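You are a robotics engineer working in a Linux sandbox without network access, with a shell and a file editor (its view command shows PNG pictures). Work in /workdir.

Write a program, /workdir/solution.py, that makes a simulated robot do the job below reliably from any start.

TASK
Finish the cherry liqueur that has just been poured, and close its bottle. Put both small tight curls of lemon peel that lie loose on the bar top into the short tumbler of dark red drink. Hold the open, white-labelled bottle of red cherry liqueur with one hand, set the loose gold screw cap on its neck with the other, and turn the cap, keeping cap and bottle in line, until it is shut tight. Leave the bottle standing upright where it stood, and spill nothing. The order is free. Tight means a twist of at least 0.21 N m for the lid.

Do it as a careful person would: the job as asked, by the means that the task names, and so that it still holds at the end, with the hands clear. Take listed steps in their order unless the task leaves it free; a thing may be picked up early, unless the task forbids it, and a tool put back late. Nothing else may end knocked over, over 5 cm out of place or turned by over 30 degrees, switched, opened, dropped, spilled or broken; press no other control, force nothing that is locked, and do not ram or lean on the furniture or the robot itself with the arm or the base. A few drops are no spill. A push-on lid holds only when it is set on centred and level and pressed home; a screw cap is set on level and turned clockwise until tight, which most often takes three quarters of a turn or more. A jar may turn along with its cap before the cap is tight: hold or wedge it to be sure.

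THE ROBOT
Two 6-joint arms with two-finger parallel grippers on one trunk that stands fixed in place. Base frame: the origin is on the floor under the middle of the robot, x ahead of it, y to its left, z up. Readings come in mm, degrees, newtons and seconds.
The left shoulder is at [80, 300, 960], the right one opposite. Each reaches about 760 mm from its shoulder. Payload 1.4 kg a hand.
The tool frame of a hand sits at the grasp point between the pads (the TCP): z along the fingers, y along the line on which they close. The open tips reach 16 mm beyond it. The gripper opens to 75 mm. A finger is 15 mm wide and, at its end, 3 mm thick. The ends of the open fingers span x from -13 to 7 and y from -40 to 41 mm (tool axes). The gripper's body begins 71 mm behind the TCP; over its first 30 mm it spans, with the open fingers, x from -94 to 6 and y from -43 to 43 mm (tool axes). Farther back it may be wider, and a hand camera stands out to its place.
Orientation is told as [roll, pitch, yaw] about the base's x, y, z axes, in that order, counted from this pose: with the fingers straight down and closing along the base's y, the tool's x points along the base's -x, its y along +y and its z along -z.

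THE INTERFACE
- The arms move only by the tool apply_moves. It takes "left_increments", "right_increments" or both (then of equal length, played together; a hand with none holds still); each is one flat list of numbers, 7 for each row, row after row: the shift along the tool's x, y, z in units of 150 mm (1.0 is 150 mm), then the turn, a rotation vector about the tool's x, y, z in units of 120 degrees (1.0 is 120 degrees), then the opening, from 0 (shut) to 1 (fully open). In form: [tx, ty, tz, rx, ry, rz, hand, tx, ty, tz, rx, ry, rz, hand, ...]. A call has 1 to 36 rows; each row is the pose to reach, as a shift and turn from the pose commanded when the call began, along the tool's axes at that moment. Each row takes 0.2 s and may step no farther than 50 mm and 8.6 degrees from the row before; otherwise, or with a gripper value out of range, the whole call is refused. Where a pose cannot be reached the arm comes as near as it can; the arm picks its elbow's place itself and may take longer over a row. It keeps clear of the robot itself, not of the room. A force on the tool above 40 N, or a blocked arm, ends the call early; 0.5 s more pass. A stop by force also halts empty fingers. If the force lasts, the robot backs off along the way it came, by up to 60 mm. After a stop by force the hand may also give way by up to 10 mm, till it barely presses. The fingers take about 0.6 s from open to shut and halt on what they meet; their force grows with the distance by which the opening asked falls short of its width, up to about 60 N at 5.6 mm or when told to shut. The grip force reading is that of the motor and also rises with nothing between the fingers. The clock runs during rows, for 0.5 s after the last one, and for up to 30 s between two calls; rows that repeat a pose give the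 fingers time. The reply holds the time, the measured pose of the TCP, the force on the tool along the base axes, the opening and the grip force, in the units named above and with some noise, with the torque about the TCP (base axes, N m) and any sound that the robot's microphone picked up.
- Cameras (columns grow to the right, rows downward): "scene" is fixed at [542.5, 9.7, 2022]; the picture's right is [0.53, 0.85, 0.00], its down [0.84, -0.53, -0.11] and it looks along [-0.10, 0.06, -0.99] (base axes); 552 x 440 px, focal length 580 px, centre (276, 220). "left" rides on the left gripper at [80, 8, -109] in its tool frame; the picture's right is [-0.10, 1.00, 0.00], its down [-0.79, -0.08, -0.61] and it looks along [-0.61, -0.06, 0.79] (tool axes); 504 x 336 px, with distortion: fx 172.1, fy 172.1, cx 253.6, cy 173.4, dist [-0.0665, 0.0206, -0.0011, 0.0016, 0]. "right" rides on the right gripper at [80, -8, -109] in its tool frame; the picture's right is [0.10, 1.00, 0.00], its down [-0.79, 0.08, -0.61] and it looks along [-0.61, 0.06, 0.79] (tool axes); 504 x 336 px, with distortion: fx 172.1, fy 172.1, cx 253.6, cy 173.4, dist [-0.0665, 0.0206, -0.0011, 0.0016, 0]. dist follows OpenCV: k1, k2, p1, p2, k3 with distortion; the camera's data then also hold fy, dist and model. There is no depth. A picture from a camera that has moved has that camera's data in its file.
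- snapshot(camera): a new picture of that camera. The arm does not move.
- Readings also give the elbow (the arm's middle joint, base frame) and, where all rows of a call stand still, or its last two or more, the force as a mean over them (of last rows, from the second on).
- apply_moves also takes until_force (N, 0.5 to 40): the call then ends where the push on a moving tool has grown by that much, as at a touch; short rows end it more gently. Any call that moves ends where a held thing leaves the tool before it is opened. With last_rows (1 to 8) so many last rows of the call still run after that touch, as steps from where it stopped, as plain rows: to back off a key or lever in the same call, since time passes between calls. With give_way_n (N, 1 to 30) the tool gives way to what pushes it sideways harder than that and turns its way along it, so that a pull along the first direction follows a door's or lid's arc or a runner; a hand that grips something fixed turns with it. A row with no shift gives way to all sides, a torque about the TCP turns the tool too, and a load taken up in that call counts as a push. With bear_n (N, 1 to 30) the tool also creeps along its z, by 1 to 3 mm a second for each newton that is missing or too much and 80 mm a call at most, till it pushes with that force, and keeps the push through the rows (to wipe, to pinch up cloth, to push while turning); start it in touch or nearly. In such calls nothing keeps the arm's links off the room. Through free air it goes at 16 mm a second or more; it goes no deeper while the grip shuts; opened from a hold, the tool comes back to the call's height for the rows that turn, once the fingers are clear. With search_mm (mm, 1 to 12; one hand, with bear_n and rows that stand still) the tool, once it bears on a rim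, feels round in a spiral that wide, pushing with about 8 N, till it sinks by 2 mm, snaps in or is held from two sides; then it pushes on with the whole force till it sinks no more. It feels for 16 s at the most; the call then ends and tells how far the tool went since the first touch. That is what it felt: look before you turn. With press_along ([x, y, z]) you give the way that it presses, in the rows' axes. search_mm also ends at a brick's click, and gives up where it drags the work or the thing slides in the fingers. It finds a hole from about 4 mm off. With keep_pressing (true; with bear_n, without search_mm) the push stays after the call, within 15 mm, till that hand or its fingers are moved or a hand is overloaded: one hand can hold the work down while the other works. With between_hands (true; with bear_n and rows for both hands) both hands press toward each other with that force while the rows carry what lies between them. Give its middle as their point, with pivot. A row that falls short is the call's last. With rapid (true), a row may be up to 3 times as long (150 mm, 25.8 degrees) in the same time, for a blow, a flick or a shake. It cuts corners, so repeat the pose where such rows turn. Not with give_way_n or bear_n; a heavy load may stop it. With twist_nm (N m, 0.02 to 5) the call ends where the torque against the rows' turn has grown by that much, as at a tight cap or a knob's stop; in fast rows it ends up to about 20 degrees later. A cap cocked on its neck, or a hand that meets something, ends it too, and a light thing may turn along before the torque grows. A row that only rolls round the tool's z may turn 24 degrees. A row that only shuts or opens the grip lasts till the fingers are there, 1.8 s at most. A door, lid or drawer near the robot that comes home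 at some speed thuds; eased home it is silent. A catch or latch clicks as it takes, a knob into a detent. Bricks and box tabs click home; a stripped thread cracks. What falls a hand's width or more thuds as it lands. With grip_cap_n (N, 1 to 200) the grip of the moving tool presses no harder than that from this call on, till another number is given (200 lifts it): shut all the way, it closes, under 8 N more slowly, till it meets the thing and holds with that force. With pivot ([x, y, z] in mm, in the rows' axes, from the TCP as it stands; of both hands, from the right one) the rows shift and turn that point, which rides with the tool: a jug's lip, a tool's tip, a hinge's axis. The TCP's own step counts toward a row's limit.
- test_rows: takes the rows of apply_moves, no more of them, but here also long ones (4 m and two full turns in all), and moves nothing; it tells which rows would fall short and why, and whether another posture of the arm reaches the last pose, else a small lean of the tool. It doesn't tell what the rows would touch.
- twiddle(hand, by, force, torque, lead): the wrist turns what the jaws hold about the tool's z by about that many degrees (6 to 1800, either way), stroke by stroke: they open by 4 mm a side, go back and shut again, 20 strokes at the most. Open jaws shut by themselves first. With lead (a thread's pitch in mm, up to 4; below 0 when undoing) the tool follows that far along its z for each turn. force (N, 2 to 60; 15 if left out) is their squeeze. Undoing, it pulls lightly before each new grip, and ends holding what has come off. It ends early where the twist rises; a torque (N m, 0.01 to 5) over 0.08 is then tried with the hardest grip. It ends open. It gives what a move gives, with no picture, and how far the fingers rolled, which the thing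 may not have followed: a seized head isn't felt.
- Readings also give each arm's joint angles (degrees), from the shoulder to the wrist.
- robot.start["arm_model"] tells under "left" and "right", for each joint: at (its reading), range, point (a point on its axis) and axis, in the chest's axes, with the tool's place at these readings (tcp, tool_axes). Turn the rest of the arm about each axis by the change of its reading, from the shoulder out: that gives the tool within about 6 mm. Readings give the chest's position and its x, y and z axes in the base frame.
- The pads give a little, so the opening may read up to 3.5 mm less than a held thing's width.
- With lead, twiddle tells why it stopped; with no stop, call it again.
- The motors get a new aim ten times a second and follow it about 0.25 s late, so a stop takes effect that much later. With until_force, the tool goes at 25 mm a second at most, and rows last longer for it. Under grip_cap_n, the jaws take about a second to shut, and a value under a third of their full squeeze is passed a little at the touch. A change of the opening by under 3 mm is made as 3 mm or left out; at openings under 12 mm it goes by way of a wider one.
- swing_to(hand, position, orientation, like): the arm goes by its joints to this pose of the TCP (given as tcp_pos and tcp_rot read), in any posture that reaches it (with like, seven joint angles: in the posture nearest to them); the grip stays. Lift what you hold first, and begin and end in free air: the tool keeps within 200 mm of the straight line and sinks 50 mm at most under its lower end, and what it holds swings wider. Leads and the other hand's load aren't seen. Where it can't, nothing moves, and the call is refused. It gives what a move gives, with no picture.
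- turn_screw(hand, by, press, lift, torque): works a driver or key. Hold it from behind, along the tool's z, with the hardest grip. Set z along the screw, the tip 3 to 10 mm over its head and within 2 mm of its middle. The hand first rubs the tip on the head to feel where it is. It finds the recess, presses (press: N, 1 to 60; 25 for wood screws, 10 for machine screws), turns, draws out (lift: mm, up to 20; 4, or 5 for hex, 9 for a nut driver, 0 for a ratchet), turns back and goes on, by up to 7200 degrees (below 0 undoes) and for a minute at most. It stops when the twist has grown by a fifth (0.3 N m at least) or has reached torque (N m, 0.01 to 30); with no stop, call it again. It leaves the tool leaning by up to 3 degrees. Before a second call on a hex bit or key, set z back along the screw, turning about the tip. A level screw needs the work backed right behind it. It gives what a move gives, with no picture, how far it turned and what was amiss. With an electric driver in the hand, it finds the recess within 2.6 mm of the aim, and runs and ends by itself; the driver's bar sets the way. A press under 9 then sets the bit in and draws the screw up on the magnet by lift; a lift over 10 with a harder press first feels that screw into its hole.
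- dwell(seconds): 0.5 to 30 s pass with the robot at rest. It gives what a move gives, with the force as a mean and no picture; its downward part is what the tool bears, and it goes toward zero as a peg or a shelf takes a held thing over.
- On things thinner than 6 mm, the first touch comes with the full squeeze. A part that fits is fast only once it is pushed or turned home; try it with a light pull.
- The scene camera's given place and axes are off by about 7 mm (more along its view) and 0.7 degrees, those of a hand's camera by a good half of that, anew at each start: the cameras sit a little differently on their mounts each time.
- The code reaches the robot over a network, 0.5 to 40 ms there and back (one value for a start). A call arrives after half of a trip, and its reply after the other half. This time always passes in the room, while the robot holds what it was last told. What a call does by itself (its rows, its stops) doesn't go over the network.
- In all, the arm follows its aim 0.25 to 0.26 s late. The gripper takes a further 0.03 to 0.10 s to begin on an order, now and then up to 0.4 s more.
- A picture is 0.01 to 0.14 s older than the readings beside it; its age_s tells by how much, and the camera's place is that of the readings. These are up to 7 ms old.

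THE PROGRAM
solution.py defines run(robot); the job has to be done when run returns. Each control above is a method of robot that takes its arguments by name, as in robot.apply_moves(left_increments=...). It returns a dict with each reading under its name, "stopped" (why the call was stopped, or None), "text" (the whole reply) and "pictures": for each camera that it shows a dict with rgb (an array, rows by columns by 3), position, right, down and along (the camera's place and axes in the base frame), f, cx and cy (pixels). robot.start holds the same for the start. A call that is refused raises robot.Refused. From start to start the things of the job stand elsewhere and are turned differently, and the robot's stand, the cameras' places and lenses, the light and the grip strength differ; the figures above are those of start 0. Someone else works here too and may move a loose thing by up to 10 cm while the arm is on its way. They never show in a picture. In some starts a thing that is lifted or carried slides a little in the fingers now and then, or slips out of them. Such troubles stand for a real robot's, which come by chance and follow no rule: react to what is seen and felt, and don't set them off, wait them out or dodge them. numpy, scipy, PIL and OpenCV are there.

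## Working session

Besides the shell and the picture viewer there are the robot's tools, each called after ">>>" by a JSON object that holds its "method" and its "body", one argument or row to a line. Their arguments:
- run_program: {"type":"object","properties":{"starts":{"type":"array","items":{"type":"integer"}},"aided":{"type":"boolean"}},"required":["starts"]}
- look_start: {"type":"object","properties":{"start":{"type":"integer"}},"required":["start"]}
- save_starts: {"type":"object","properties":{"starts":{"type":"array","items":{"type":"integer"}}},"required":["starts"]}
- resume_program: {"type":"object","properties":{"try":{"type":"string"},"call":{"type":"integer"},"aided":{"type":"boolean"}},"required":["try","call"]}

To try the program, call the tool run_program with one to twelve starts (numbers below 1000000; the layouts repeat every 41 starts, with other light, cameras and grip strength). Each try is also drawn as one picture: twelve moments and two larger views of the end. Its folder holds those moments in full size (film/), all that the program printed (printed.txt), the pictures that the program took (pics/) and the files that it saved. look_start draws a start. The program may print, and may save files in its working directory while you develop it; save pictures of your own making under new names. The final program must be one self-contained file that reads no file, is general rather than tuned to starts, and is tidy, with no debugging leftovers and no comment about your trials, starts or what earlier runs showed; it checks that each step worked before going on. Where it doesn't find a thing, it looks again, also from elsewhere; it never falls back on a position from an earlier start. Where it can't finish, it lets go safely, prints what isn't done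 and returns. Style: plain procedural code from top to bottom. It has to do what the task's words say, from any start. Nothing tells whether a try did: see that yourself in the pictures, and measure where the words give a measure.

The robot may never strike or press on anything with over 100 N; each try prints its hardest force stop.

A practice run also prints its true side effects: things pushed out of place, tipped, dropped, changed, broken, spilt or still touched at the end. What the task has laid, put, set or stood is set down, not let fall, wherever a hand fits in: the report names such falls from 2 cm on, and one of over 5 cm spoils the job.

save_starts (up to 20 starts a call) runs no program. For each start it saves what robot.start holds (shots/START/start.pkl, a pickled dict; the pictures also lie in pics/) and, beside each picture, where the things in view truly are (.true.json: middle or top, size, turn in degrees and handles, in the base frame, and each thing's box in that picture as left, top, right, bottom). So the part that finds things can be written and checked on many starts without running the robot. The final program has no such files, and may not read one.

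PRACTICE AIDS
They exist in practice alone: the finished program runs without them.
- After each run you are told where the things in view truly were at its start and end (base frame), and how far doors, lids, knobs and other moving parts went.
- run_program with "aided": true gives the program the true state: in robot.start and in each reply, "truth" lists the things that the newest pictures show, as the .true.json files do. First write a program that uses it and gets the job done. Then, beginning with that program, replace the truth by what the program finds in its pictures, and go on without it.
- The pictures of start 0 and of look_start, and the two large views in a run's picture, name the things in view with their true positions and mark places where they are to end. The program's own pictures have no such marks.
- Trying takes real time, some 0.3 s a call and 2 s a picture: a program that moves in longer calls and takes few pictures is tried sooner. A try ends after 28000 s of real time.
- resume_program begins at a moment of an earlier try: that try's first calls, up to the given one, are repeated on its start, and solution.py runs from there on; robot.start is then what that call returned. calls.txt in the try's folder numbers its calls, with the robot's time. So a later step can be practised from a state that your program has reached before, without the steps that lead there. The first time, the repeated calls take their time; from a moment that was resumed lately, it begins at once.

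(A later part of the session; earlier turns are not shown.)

>>> {"method": "run_program", "body": {
  "starts": [844,845,846,847,848,849,850,851,852,853,854,855],
  "aided": false
}}

```text
start 844: the program ran to its end; ended at 705 s after 354 calls; force stops 0; side effects: none; picture: runs/080_start844/film.png
truly, at the start (base frame, mm): lemon twist middle [604.0, -109.0, 928.0], turned 122.0 degrees; tumbler middle [716.0, 23.0, 966.0], turned -180.0 degrees; lemon twist middle [607.0, 97.0, 928.0], turned 7.0 degrees; liqueur bottle middle [676.0, 232.0, 1046.0], turned 158.0 degrees; lid middle [600.0, 300.0, 931.0], turned 90.0 degrees; middle bar drawer middle [653.0, -150.0, 771.0], slid to 0.0 (shut 0.0, open 320.0); left bar drawer middle [653.0, 540.0, 771.0], slid to 0.0 (shut 0.0, open 320.0); lemon juice bottle middle [820.0, -356.0, 1014.0], turned 100.0 degrees
truly, at the end (base frame, mm): lemon twist middle [699.0, 38.0, 940.0], turned -123.0 degrees; tumbler middle [716.0, 23.0, 966.0], turned -180.0 degrees; liqueur bottle middle [672.0, 229.0, 1046.0], turned 155.0 degrees; lid middle [672.0, 229.0, 1165.0], turned 160.0 degrees
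truly, parts that move: middle bar drawer slides from 0 (shut) to 320 (open) mm: 0 at the start, 0 to 0 on the way, 0 at the end; left bar drawer slides from 0 (shut) to 320 (open) mm: 0 at the start, 0 to 0 on the way, 0 at the end; lemon juice bottle stopper turns from 0 (shut) to 180 (open) degrees: -157.3 at the start, -157.3 to -157.3 on the way, -157.3 at the end; lemon juice bottle bail turns from 0 (shut) to 170 (open) degrees: 168.1 at the start, 168.1 to 168.1 on the way, 168.1 at the end; lemon juice bottle lever turns from 0 (shut) to 135 (open) degrees: 24.3 at the start, 24.3 to 24.3 on the way, 24.3 at the end; honey syrup bottle lever turns from 0 (shut) to 135 (open) degrees: 25 at the start, 25 to 25 on the way, 25 at the end; honey syrup bottle bail turns from 0 (shut) to 170 (open) degrees: 160.2 at the start, 160.2 to 160.2 on the way, 160.2 at the end; honey syrup bottle stopper turns from 0 (shut) to 180 (open) degrees: -63.8 at the start, -63.8 to -63.8 on the way, -63.8 at the end
Done.

start 845: the program ran to its end; ended at 664 s after 327 calls; force stops 0; side effects: none; picture: runs/080_start845/film.png
truly, at the start (base frame, mm): lemon twist middle [535.0, 197.0, 928.0], turned 21.0 degrees; tumbler middle [559.0, 385.0, 966.0], turned -57.0 degrees; lemon twist middle [418.0, 341.0, 928.0], turned -93.0 degrees; liqueur bottle middle [414.0, 603.0, 1046.0], turned 11.0 degrees; middle bar drawer middle [603.0, 320.0, 771.0], slid to 0.0 (shut 0.0, open 320.0); lid middle [247.0, 601.0, 931.0], turned 135.0 degrees
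truly, at the end (base frame, mm): tumbler middle [559.0, 385.0, 966.0], turned -57.0 degrees; liqueur bottle middle [421.0, 604.0, 1046.0], turned 0.0 degrees
truly, parts that move: middle bar drawer slides from 0 (shut) to 320 (open) mm: 0 at the start, 0 to 0 on the way, 0 at the end; left bar drawer slides from 0 (shut) to 320 (open) mm: 0 at the start, 0 to 0 on the way, 0 at the end; lemon juice bottle stopper turns from 0 (shut) to 180 (open) degrees: -157.3 at the start, -157.3 to -157.3 on the way, -157.3 at the end; lemon juice bottle bail turns from 0 (shut) to 170 (open) degrees: 168.1 at the start, 168.1 to 168.1 on the way, 168.1 at the end; lemon juice bottle lever turns from 0 (shut) to 135 (open) degrees: 24.3 at the start, 24.3 to 24.3 on the way, 24.3 at the end; honey syrup bottle lever turns from 0 (shut) to 135 (open) degrees: 25 at the start, 25 to 25 on the way, 25 at the end; honey syrup bottle bail turns from 0 (shut) to 170 (open) degrees: 160.2 at the start, 160.2 to 160.2 on the way, 160.2 at the end; honey syrup bottle stopper turns from 0 (shut) to 180 (open) degrees: -63.8 at the start, -63.8 to -63.8 on the way, -63.8 at the end
Done.

start 846: the program ran to its end; ended at 702 s after 348 calls; force stops 0; side effects: none; picture: runs/080_start846/film.png
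truly, at the start (base frame, mm): lemon twist middle [683.0, -370.0, 928.0], turned 20.0 degrees; tumbler middle [584.0, -265.0, 966.0], turned 10.0 degrees; lemon twist middle [530.0, -179.0, 928.0], turned -67.0 degrees; liqueur bottle middle [719.0, 41.0, 1046.0], turned 38.0 degrees; lid middle [600.0, 200.0, 931.0], turned 90.0 degrees; left bar drawer middle [653.0, 440.0, 771.0], slid to 0.0 (shut 0.0, open 320.0)
truly, at the end (base frame, mm): tumbler middle [584.0, -265.0, 966.0], turned 10.0 degrees; liqueur bottle middle [718.0, 42.0, 1046.0], turned 34.0 degrees; left bar drawer middle [653.0, 440.0, 771.0], slid to 0.0 (shut 0.0, open 320.0); middle bar drawer middle [653.0, -250.0, 771.0], slid to 0.0 (shut 0.0, open 320.0)
truly, parts that move: left bar drawer slides from 0 (shut) to 320 (open) mm: 0 at the start, 0 to 0 on the way, 0 at the end; middle bar drawer slides from 0 (shut) to 320 (open) mm: 0 at the start, 0 to 0 on the way, 0 at the end; lemon juice bottle stopper turns from 0 (shut) to 180 (open) degrees: -157.3 at the start, -157.3 to -157.3 on the way, -157.3 at the end; lemon juice bottle bail turns from 0 (shut) to 170 (open) degrees: 168.1 at the start, 168.1 to 168.1 on the way, 168.1 at the end; lemon juice bottle lever turns from 0 (shut) to 135 (open) degrees: 24.3 at the start, 24.3 to 24.3 on the way, 24.3 at the end; honey syrup bottle stopper turns from 0 (shut) to 180 (open) degrees: -63.8 at the start, -63.8 to -63.8 on the way, -63.8 at the end; empty swing-top bottle lever turns from 0 (shut) to 135 (open) degrees: -0 at the start, -0 to -0 on the way, -0 at the end; empty swing-top bottle stopper turns from 0 (shut) to 180 (open) degrees: 0 at the start, 0 to 0 on the way, 0 at the end
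Done.

start 847: the program ran to its end; ended at 512 s after 261 calls; force stops 0; side effects: none; picture: runs/080_start847/film.png
truly, at the start (base frame, mm): lemon twist middle [539.0, -319.0, 928.0], turned 10.0 degrees; tumbler middle [633.0, -167.0, 966.0], turned -14.0 degrees; lemon twist middle [509.0, -118.0, 928.0], turned -102.0 degrees; liqueur bottle middle [490.0, 10.0, 1046.0], turned 2.0 degrees; lid middle [500.0, 250.0, 931.0], turned 90.0 degrees; middle bar drawer middle [553.0, -200.0, 771.0], slid to 0.0 (shut 0.0, open 320.0); left bar drawer middle [553.0, 490.0, 771.0], slid to 0.0 (shut 0.0, open 320.0); lemon juice bottle middle [720.0, -406.0, 1014.0], turned 100.0 degrees; lemon juice bottle stopper middle [721.0, -370.0, 1029.0], turned to -157.3 degrees (shut 0.0, open 180.0)
truly, at the end (base frame, mm): tumbler middle [633.0, -167.0, 966.0], turned -14.0 degrees; liqueur bottle middle [490.0, 11.0, 1046.0], turned -1.0 degrees; left bar drawer middle [553.0, 490.0, 771.0], slid to 0.0 (shut 0.0, open 320.0)
truly, parts that move: middle bar drawer slides from 0 (shut) to 320 (open) mm: 0 at the start, 0 to 0 on the way, 0 at the end; left bar drawer slides from 0 (shut) to 320 (open) mm: 0 at the start, 0 to 0 on the way, 0 at the end; lemon juice bottle stopper turns from 0 (shut) to 180 (open) degrees: -157.3 at the start, -157.3 to -157.3 on the way, -157.3 at the end; empty swing-top bottle lever turns from 0 (shut) to 135 (open) degrees: -0 at the start, -0 to -0 on the way, -0 at the end; empty swing-top bottle bail turns from 0 (shut) to 170 (open) degrees: -0 at the start, -0 to -0 on the way, -0 at the end; empty swing-top bottle stopper turns from 0 (shut) to 180 (open) degrees: 0 at the start,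 0 to 0 on the way, 0 at the end; lemon juice bottle lever turns from 0 (shut) to 135 (open) degrees: 24.3 at the start, 24.3 to 24.3 on the way, 24.3 at the end; lemon juice bottle bail turns from 0 (shut) to 170 (open) degrees: 168.1 at the start, 168.1 to 168.1 on the way, 168.1 at the end
Done.

start 848: the program ran to its end; ended at 657 s after 340 calls; force stops 0; side effects: none; picture: runs/080_start848/film.png
truly, at the start (base frame, mm): lemon twist middle [491.0, -105.0, 928.0], turned -157.0 degrees; tumbler middle [616.0, 68.0, 966.0], turned -93.0 degrees; lemon twist middle [561.0, 49.0, 928.0], turned 55.0 degrees; liqueur bottle middle [756.0, 113.0, 1046.0], turned -72.0 degrees; lid middle [600.0, 300.0, 931.0], turned 90.0 degrees; middle bar drawer middle [653.0, -150.0, 771.0], slid to 0.0 (shut 0.0, open 320.0); left bar drawer middle [653.0, 540.0, 771.0], slid to 0.0 (shut 0.0, open 320.0); lemon juice bottle middle [820.0, -356.0, 1014.0], turned 100.0 degrees; lemon juice bottle stopper middle [821.0, -320.0, 1029.0], turned to -157.3 degrees (shut 0.0, open 180.0)
truly, at the end (base frame, mm): tumbler middle [616.0, 68.0, 966.0], turned -93.0 degrees; liqueur bottle middle [749.0, 115.0, 1046.0], turned -73.0 degrees
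truly, parts that move: middle bar drawer slides from 0 (shut) to 320 (open) mm: 0 at the start, 0 to 0 on the way, 0 at the end; left bar drawer slides from 0 (shut) to 320 (open) mm: 0 at the start, 0 to 0 on the way, 0 at the end; lemon juice bottle stopper turns from 0 (shut) to 180 (open) degrees: -157.3 at the start, -157.3 to -157.3 on the way, -157.3 at the end; lemon juice bottle bail turns from 0 (shut) to 170 (open) degrees: 168.1 at the start, 168.1 to 168.1 on the way, 168.1 at the end; lemon juice bottle lever turns from 0 (shut) to 135 (open) degrees: 24.3 at the start, 24.3 to 24.3 on the way, 24.3 at the end; honey syrup bottle lever turns from 0 (shut) to 135 (open) degrees: 25 at the start, 25 to 25 on the way, 25 at the end; honey syrup bottle bail turns from 0 (shut) to 170 (open) degrees: 160.2 at the start, 160.2 to 160.2 on the way, 160.2 at the end; honey syrup bottle stopper turns from 0 (shut) to 180 (open) degrees: -63.8 at the start, -63.8 to -63.8 on the way, -63.8 at the end
Done.

start 849: the program ran to its end; ended at 567 s after 274 calls; force stops 0; side effects: none; picture: runs/080_start849/film.png
truly, at the start (base frame, mm): lemon twist middle [637.0, -277.0, 928.0], turned 110.0 degrees; tumbler middle [532.0, -172.0, 966.0], turned -80.0 degrees; lemon twist middle [585.0, 3.0, 928.0], turned 77.0 degrees; liqueur bottle middle [486.0, -1.0, 1046.0], turned 150.0 degrees; lid middle [550.0, 300.0, 931.0], turned 90.0 degrees; middle bar drawer middle [603.0, -150.0, 771.0], slid to 0.0 (shut 0.0, open 320.0); left bar drawer middle [603.0, 540.0, 771.0], slid to 0.0 (shut 0.0, open 320.0)
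truly, at the end (base frame, mm): tumbler middle [532.0, -172.0, 966.0], turned -80.0 degrees; liqueur bottle middle [487.0, -1.0, 1046.0], turned 151.0 degrees; lid middle [487.0, -1.0, 1166.0], turned 145.0 degrees
truly, parts that move: middle bar drawer slides from 0 (shut) to 320 (open) mm: 0 at the start, 0 to 0 on the way, 0 at the end; left bar drawer slides from 0 (shut) to 320 (open) mm: 0 at the start, 0 to 0 on the way, 0 at the end; empty swing-top bottle lever turns from 0 (shut) to 135 (open) degrees: -0 at the start, -0 to -0 on the way, -0 at the end; lemon juice bottle lever turns from 0 (shut) to 135 (open) degrees: 24.3 at the start, 24.3 to 24.3 on the way, 24.3 at the end; lemon juice bottle bail turns from 0 (shut) to 170 (open) degrees: 168.1 at the start, 168.1 to 168.1 on the way, 168.1 at the end; lemon juice bottle stopper turns from 0 (shut) to 180 (open) degrees: -157.3 at the start, -157.3 to -157.3 on the way, -157.3 at the end; honey syrup bottle lever turns from 0 (shut) to 135 (open) degrees: 25 at the start, 25 to 25 on the way, 25 at the end; honey syrup bottle bail turns from 0 (shut) to 170 (open) degrees: 160.2 at the start, 160.2 to 160.2 on the way, 160.2 at the end
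Done.

start 850: the program ran to its end; ended at 733 s after 357 calls; force stops 0; side effects: none; picture: runs/080_start850/film.png
truly, at the start (base frame, mm): lemon twist middle [612.0, -98.0, 928.0], turned -145.0 degrees; tumbler middle [500.0, -72.0, 966.0], turned -142.0 degrees; lemon twist middle [492.0, 154.0, 928.0], turned -162.0 degrees; liqueur bottle middle [428.0, 136.0, 1046.0], turned 95.0 degrees; lid middle [500.0, 250.0, 931.0], turned 90.0 degrees; middle bar drawer middle [553.0, -200.0, 771.0], slid to 0.0 (shut 0.0, open 320.0); left bar drawer middle [553.0, 490.0, 771.0], slid to 0.0 (shut 0.0, open 320.0); lemon juice bottle middle [720.0, -406.0, 1014.0], turned 100.0 degrees; lemon juice bottle stopper middle [721.0, -370.0, 1029.0], turned to -157.3 degrees (shut 0.0, open 180.0)
truly, at the end (base frame, mm): tumbler middle [500.0, -72.0, 966.0], turned -142.0 degrees; lemon twist middle [502.0, -95.0, 940.0], turned -167.0 degrees; liqueur bottle middle [424.0, 134.0, 1046.0], turned 95.0 degrees; lid middle [424.0, 134.0, 1165.0], turned 145.0 degrees; left bar drawer middle [553.0, 490.0, 771.0], slid to 0.0 (shut 0.0, open 320.0)
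truly, parts that move: middle bar drawer slides from 0 (shut) to 320 (open) mm: 0 at the start, 0 to 0 on the way, 0 at the end; left bar drawer slides from 0 (shut) to 320 (open) mm: 0 at the start, 0 to 0 on the way, 0 at the end; lemon juice bottle stopper turns from 0 (shut) to 180 (open) degrees: -157.3 at the start, -157.3 to -157.3 on the way, -157.3 at the end; lemon juice bottle lever turns from 0 (shut) to 135 (open) degrees: 24.3 at the start, 24.3 to 24.3 on the way, 24.3 at the end; lemon juice bottle bail turns from 0 (shut) to 170 (open) degrees: 168.1 at the start, 168.1 to 168.1 on the way, 168.1 at the end; honey syrup bottle stopper turns from 0 (shut) to 180 (open) degrees: -63.8 at the start, -63.8 to -63.8 on the way, -63.8 at the end; honey syrup bottle lever turns from 0 (shut) to 135 (open) degrees: 25 at the start, 25 to 25 on the way, 25 at the end; empty swing-top bottle stopper turns from 0 (shut) to 180 (open) degrees: 0 at the start, 0 to 0 on the way, 0 at the end
Done.

start 851: the program ran to its end; ended at 474 s after 244 calls; force stops 0; side effects: none; picture: runs/080_start851/film.png
truly, at the start (base frame, mm): lemon twist middle [554.0, -276.0, 928.0], turned -174.0 degrees; tumbler middle [530.0, -182.0, 966.0], turned 134.0 degrees; lemon twist middle [498.0, -113.0, 928.0], turned 2.0 degrees; liqueur bottle middle [562.0, 138.0, 1046.0], turned -27.0 degrees; lid middle [600.0, 250.0, 931.0], turned 90.0 degrees; middle bar drawer middle [653.0, -200.0, 771.0], slid to 0.0 (shut 0.0, open 320.0); left bar drawer middle [653.0, 490.0, 771.0], slid to 0.0 (shut 0.0, open 320.0); lemon juice bottle middle [820.0, -406.0, 1014.0], turned 100.0 degrees
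truly, at the end (base frame, mm): tumbler middle [531.0, -181.0, 966.0], turned 132.0 degrees; lemon twist middle [521.0, -203.0, 940.0], turned -27.0 degrees; liqueur bottle middle [561.0, 138.0, 1046.0], turned -27.0 degrees; lid middle [561.0, 138.0, 1165.0], turned 169.0 degrees; left bar drawer middle [653.0, 490.0, 771.0], slid to 0.0 (shut 0.0, open 320.0)
truly, parts that move: middle bar drawer slides from 0 (shut) to 320 (open) mm: 0 at the start, 0 to 0 on the way, 0 at the end; left bar drawer slides from 0 (shut) to 320 (open) mm: 0 at the start, 0 to 0 on the way, 0 at the end; lemon juice bottle stopper turns from 0 (shut) to 180 (open) degrees: -157.3 at the start, -157.3 to -157.3 on the way, -157.3 at the end; lemon juice bottle bail turns from 0 (shut) to 170 (open) degrees: 168.1 at the start, 168.1 to 168.1 on the way, 168.1 at the end; lemon juice bottle lever turns from 0 (shut) to 135 (open) degrees: 24.3 at the start, 24.3 to 24.3 on the way, 24.3 at the end; honey syrup bottle lever turns from 0 (shut) to 135 (open) degrees: 25 at the start, 25 to 25 on the way, 25 at the end; honey syrup bottle bail turns from 0 (shut) to 170 (open) degrees: 160.2 at the start, 160.2 to 160.2 on the way, 160.2 at the end; honey syrup bottle stopper turns from 0 (shut) to 180 (open) degrees: -63.8 at the start, -63.8 to -63.8 on the way, -63.8 at the end
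Done.

start 852: the program ran to its end; ended at 670 s after 340 calls; force stops 0; side effects: none; picture: runs/080_start852/film.png
truly, at the start (base frame, mm): lemon twist middle [568.0, -251.0, 928.0], turned 95.0 degrees; tumbler middle [590.0, -65.0, 966.0], turned 119.0 degrees; lemon twist middle [513.0, 41.0, 928.0], turned -163.0 degrees; liqueur bottle middle [716.0, 78.0, 1046.0], turned -10.0 degrees; lid middle [600.0, 250.0, 931.0], turned 90.0 degrees; middle bar drawer middle [653.0, -200.0, 771.0], slid to 0.0 (shut 0.0, open 320.0); left bar drawer middle [653.0, 490.0, 771.0], slid to 0.0 (shut 0.0, open 320.0); lemon juice bottle middle [820.0, -406.0, 1014.0], turned 100.0 degrees
truly, at the end (base frame, mm): lemon twist middle [570.0, -70.0, 940.0], turned 148.0 degrees; tumbler middle [590.0, -65.0, 966.0], turned 119.0 degrees; lemon twist middle [600.0, -70.0, 940.0], turned -139.0 degrees; liqueur bottle middle [713.0, 75.0, 1046.0], turned -11.0 degrees; left bar drawer middle [653.0, 490.0, 771.0], slid to 0.0 (shut 0.0, open 320.0)
truly, parts that move: middle bar drawer slides from 0 (shut) to 320 (open) mm: 0 at the start, 0 to 0 on the way, 0 at the end; left bar drawer slides from 0 (shut) to 320 (open) mm: 0 at the start, 0 to 0 on the way, 0 at the end; lemon juice bottle stopper turns from 0 (shut) to 180 (open) degrees: -157.3 at the start, -157.3 to -157.3 on the way, -157.3 at the end; honey syrup bottle lever turns from 0 (shut) to 135 (open) degrees: 25 at the start, 25 to 25 on the way, 25 at the end; honey syrup bottle bail turns from 0 (shut) to 170 (open) degrees: 160.2 at the start, 160.2 to 160.2 on the way, 160.2 at the end; honey syrup bottle stopper turns from 0 (shut) to 180 (open) degrees: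 -63.8 at the start, -63.8 to -63.8 on the way, -63.8 at the end; empty swing-top bottle stopper turns from 0 (shut) to 180 (open) degrees: 0 at the start, 0 to 0 on the way, 0 at the end; empty swing-top bottle lever turns from 0 (shut) to 135 (open) degrees: -0 at the start, -0 to -0 on the way, -0 at the end
Done.

start 853: the program ran to its end; ended at 637 s after 332 calls; force stops 0; side effects: none; picture: runs/080_start853/film.png
truly, at the start (base frame, mm): lemon twist middle [490.0, -138.0, 928.0], turned -175.0 degrees; tumbler middle [572.0, -24.0, 966.0], turned 12.0 degrees; lemon twist middle [537.0, -205.0, 928.0], turned -87.0 degrees; liqueur bottle middle [684.0, -20.0, 1046.0], turned -75.0 degrees; lid middle [600.0, 150.0, 931.0], turned 90.0 degrees; middle bar drawer middle [653.0, -300.0, 771.0], slid to 0.0 (shut 0.0, open 320.0); left bar drawer middle [653.0, 390.0, 771.0], slid to 0.0 (shut 0.0, open 320.0); empty swing-top bottle middle [796.0, 395.0, 1014.0], turned -90.0 degrees
truly, at the end (base frame, mm): tumbler middle [572.0, -24.0, 966.0], turned 12.0 degrees; liqueur bottle middle [680.0, -20.0, 1046.0], turned -79.0 degrees; left bar drawer middle [653.0, 390.0, 771.0], slid to 0.0 (shut 0.0, open 320.0); middle bar drawer middle [653.0, -300.0, 771.0], slid to 0.0 (shut 0.0, open 320.0)
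truly, parts that move: middle bar drawer slides from 0 (shut) to 320 (open) mm: 0 at the start, 0 to 0 on the way, 0 at the end; left bar drawer slides from 0 (shut) to 320 (open) mm: 0 at the start, 0 to 0 on the way, 0 at the end; empty swing-top bottle stopper turns from 0 (shut) to 180 (open) degrees: 0 at the start, 0 to 0 on the way, 0 at the end; empty swing-top bottle bail turns from 0 (shut) to 170 (open) degrees: -0 at the start, -0 to -0 on the way, -0 at the end; empty swing-top bottle lever turns from 0 (shut) to 135 (open) degrees: -0 at the start, -0 to -0 on the way, -0 at the end; lemon juice bottle stopper turns from 0 (shut) to 180 (open) degrees: -157.3 at the start, -157.3 to -157.3 on the way, -157.3 at the end
Done.

start 854: the program ran to its end; ended at 724 s after 366 calls; force stops 0; side effects: none; picture: runs/080_start854/film.png
truly, at the start (base frame, mm): lemon twist middle [438.0, -310.0, 928.0], turned 52.0 degrees; tumbler middle [572.0, -269.0, 966.0], turned -83.0 degrees; liqueur bottle middle [648.0, -126.0, 1046.0], turned -93.0 degrees; left bar drawer middle [553.0, 190.0, 771.0], slid to 0.0 (shut 0.0, open 320.0); lid middle [500.0, -50.0, 931.0], turned 90.0 degrees; middle bar drawer middle [553.0, -500.0, 771.0], slid to 0.0 (shut 0.0, open 320.0); honey jar middle [745.0, 359.0, 968.0], turned -90.0 degrees
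truly, at the end (base frame, mm): tumbler middle [572.0, -269.0, 966.0], turned -83.0 degrees; liqueur bottle middle [645.0, -125.0, 1046.0], turned -101.0 degrees
truly, parts that move: left bar drawer slides from 0 (shut) to 320 (open) mm: 0 at the start, 0 to 0 on the way, 0 at the end; middle bar drawer slides from 0 (shut) to 320 (open) mm: 0 at the start, 0 to 0 on the way, 0 at the end; empty swing-top bottle stopper turns from 0 (shut) to 180 (open) degrees: 0 at the start, 0 to 0 on the way, 0 at the end; empty swing-top bottle bail turns from 0 (shut) to 170 (open) degrees: -0 at the start, -0 to -0 on the way, -0 at the end; empty swing-top bottle lever turns from 0 (shut) to 135 (open) degrees: -0 at the start, -0 to -0 on the way, -0 at the end; lemon juice bottle stopper turns from 0 (shut) to 180 (open) degrees: -157.3 at the start, -157.3 to -157.3 on the way, -157.3 at the end; honey syrup bottle lever turns from 0 (shut) to 135 (open) degrees: 25 at the start, 25 to 25 on the way, 25 at the end; lemon juice bottle bail turns from 0 (shut) to 170 (open) degrees: 168.1 at the start, 168.1 to 168.1 on the way, 168.1 at the end
Done.

start 855: the program ran to its end; ended at 485 s after 246 calls; force stops 0; side effects: none; picture: runs/080_start855/film.png
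truly, at the start (base frame, mm): lemon twist middle [553.0, -243.0, 928.0], turned 8.0 degrees; tumbler middle [644.0, -28.0, 966.0], turned 34.0 degrees; lemon twist middle [528.0, -83.0, 928.0], turned 76.0 degrees; liqueur bottle middle [543.0, 116.0, 1046.0], turned 89.0 degrees; lid middle [600.0, 250.0, 931.0], turned 90.0 degrees; middle bar drawer middle [653.0, -200.0, 771.0], slid to 0.0 (shut 0.0, open 320.0); left bar drawer middle [653.0, 490.0, 771.0], slid to 0.0 (shut 0.0, open 320.0)
truly, at the end (base frame, mm): tumbler middle [644.0, -28.0, 966.0], turned 34.0 degrees; liqueur bottle middle [542.0, 117.0, 1046.0], turned 89.0 degrees; lid middle [542.0, 117.0, 1165.0], turned 165.0 degrees
truly, parts that move: middle bar drawer slides from 0 (shut) to 320 (open) mm: 0 at the start, 0 to 0 on the way, 0 at the end; left bar drawer slides from 0 (shut) to 320 (open) mm: 0 at the start, 0 to 0 on the way, 0 at the end; lemon juice bottle lever turns from 0 (shut) to 135 (open) degrees: 24.3 at the start, 24.3 to 24.3 on the way, 24.3 at the end; lemon juice bottle stopper turns from 0 (shut) to 180 (open) degrees: -157.3 at the start, -157.3 to -157.3 on the way, -157.3 at the end; lemon juice bottle bail turns from 0 (shut) to 170 (open) degrees: 168.1 at the start, 168.1 to 168.1 on the way, 168.1 at the end; honey syrup bottle stopper turns from 0 (shut) to 180 (open) degrees: -63.8 at the start, -63.8 to -63.8 on the way, -63.8 at the end; empty swing-top bottle lever turns from 0 (shut) to 135 (open) degrees: -0 at the start, -0 to -0 on the way, -0 at the end; empty swing-top bottle bail turns from 0 (shut) to 170 (open) degrees: -0 at the start, -0 to -0 on the way, -0 at the end
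Done.
```

```bash
cd /workdir; md5sum solution.py dev/final_077.py; cd dev; python3 ver.py 080; ls -la /workdir/pics/a.png
```

```text
2a80f088394f6fd6248aafb63dabf014  solution.py
2a80f088394f6fd6248aafb63dabf014  dev/final_077.py
-rw-r--r-- 1 agent agent 1200659 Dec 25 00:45 /workdir/pics/a.png
```

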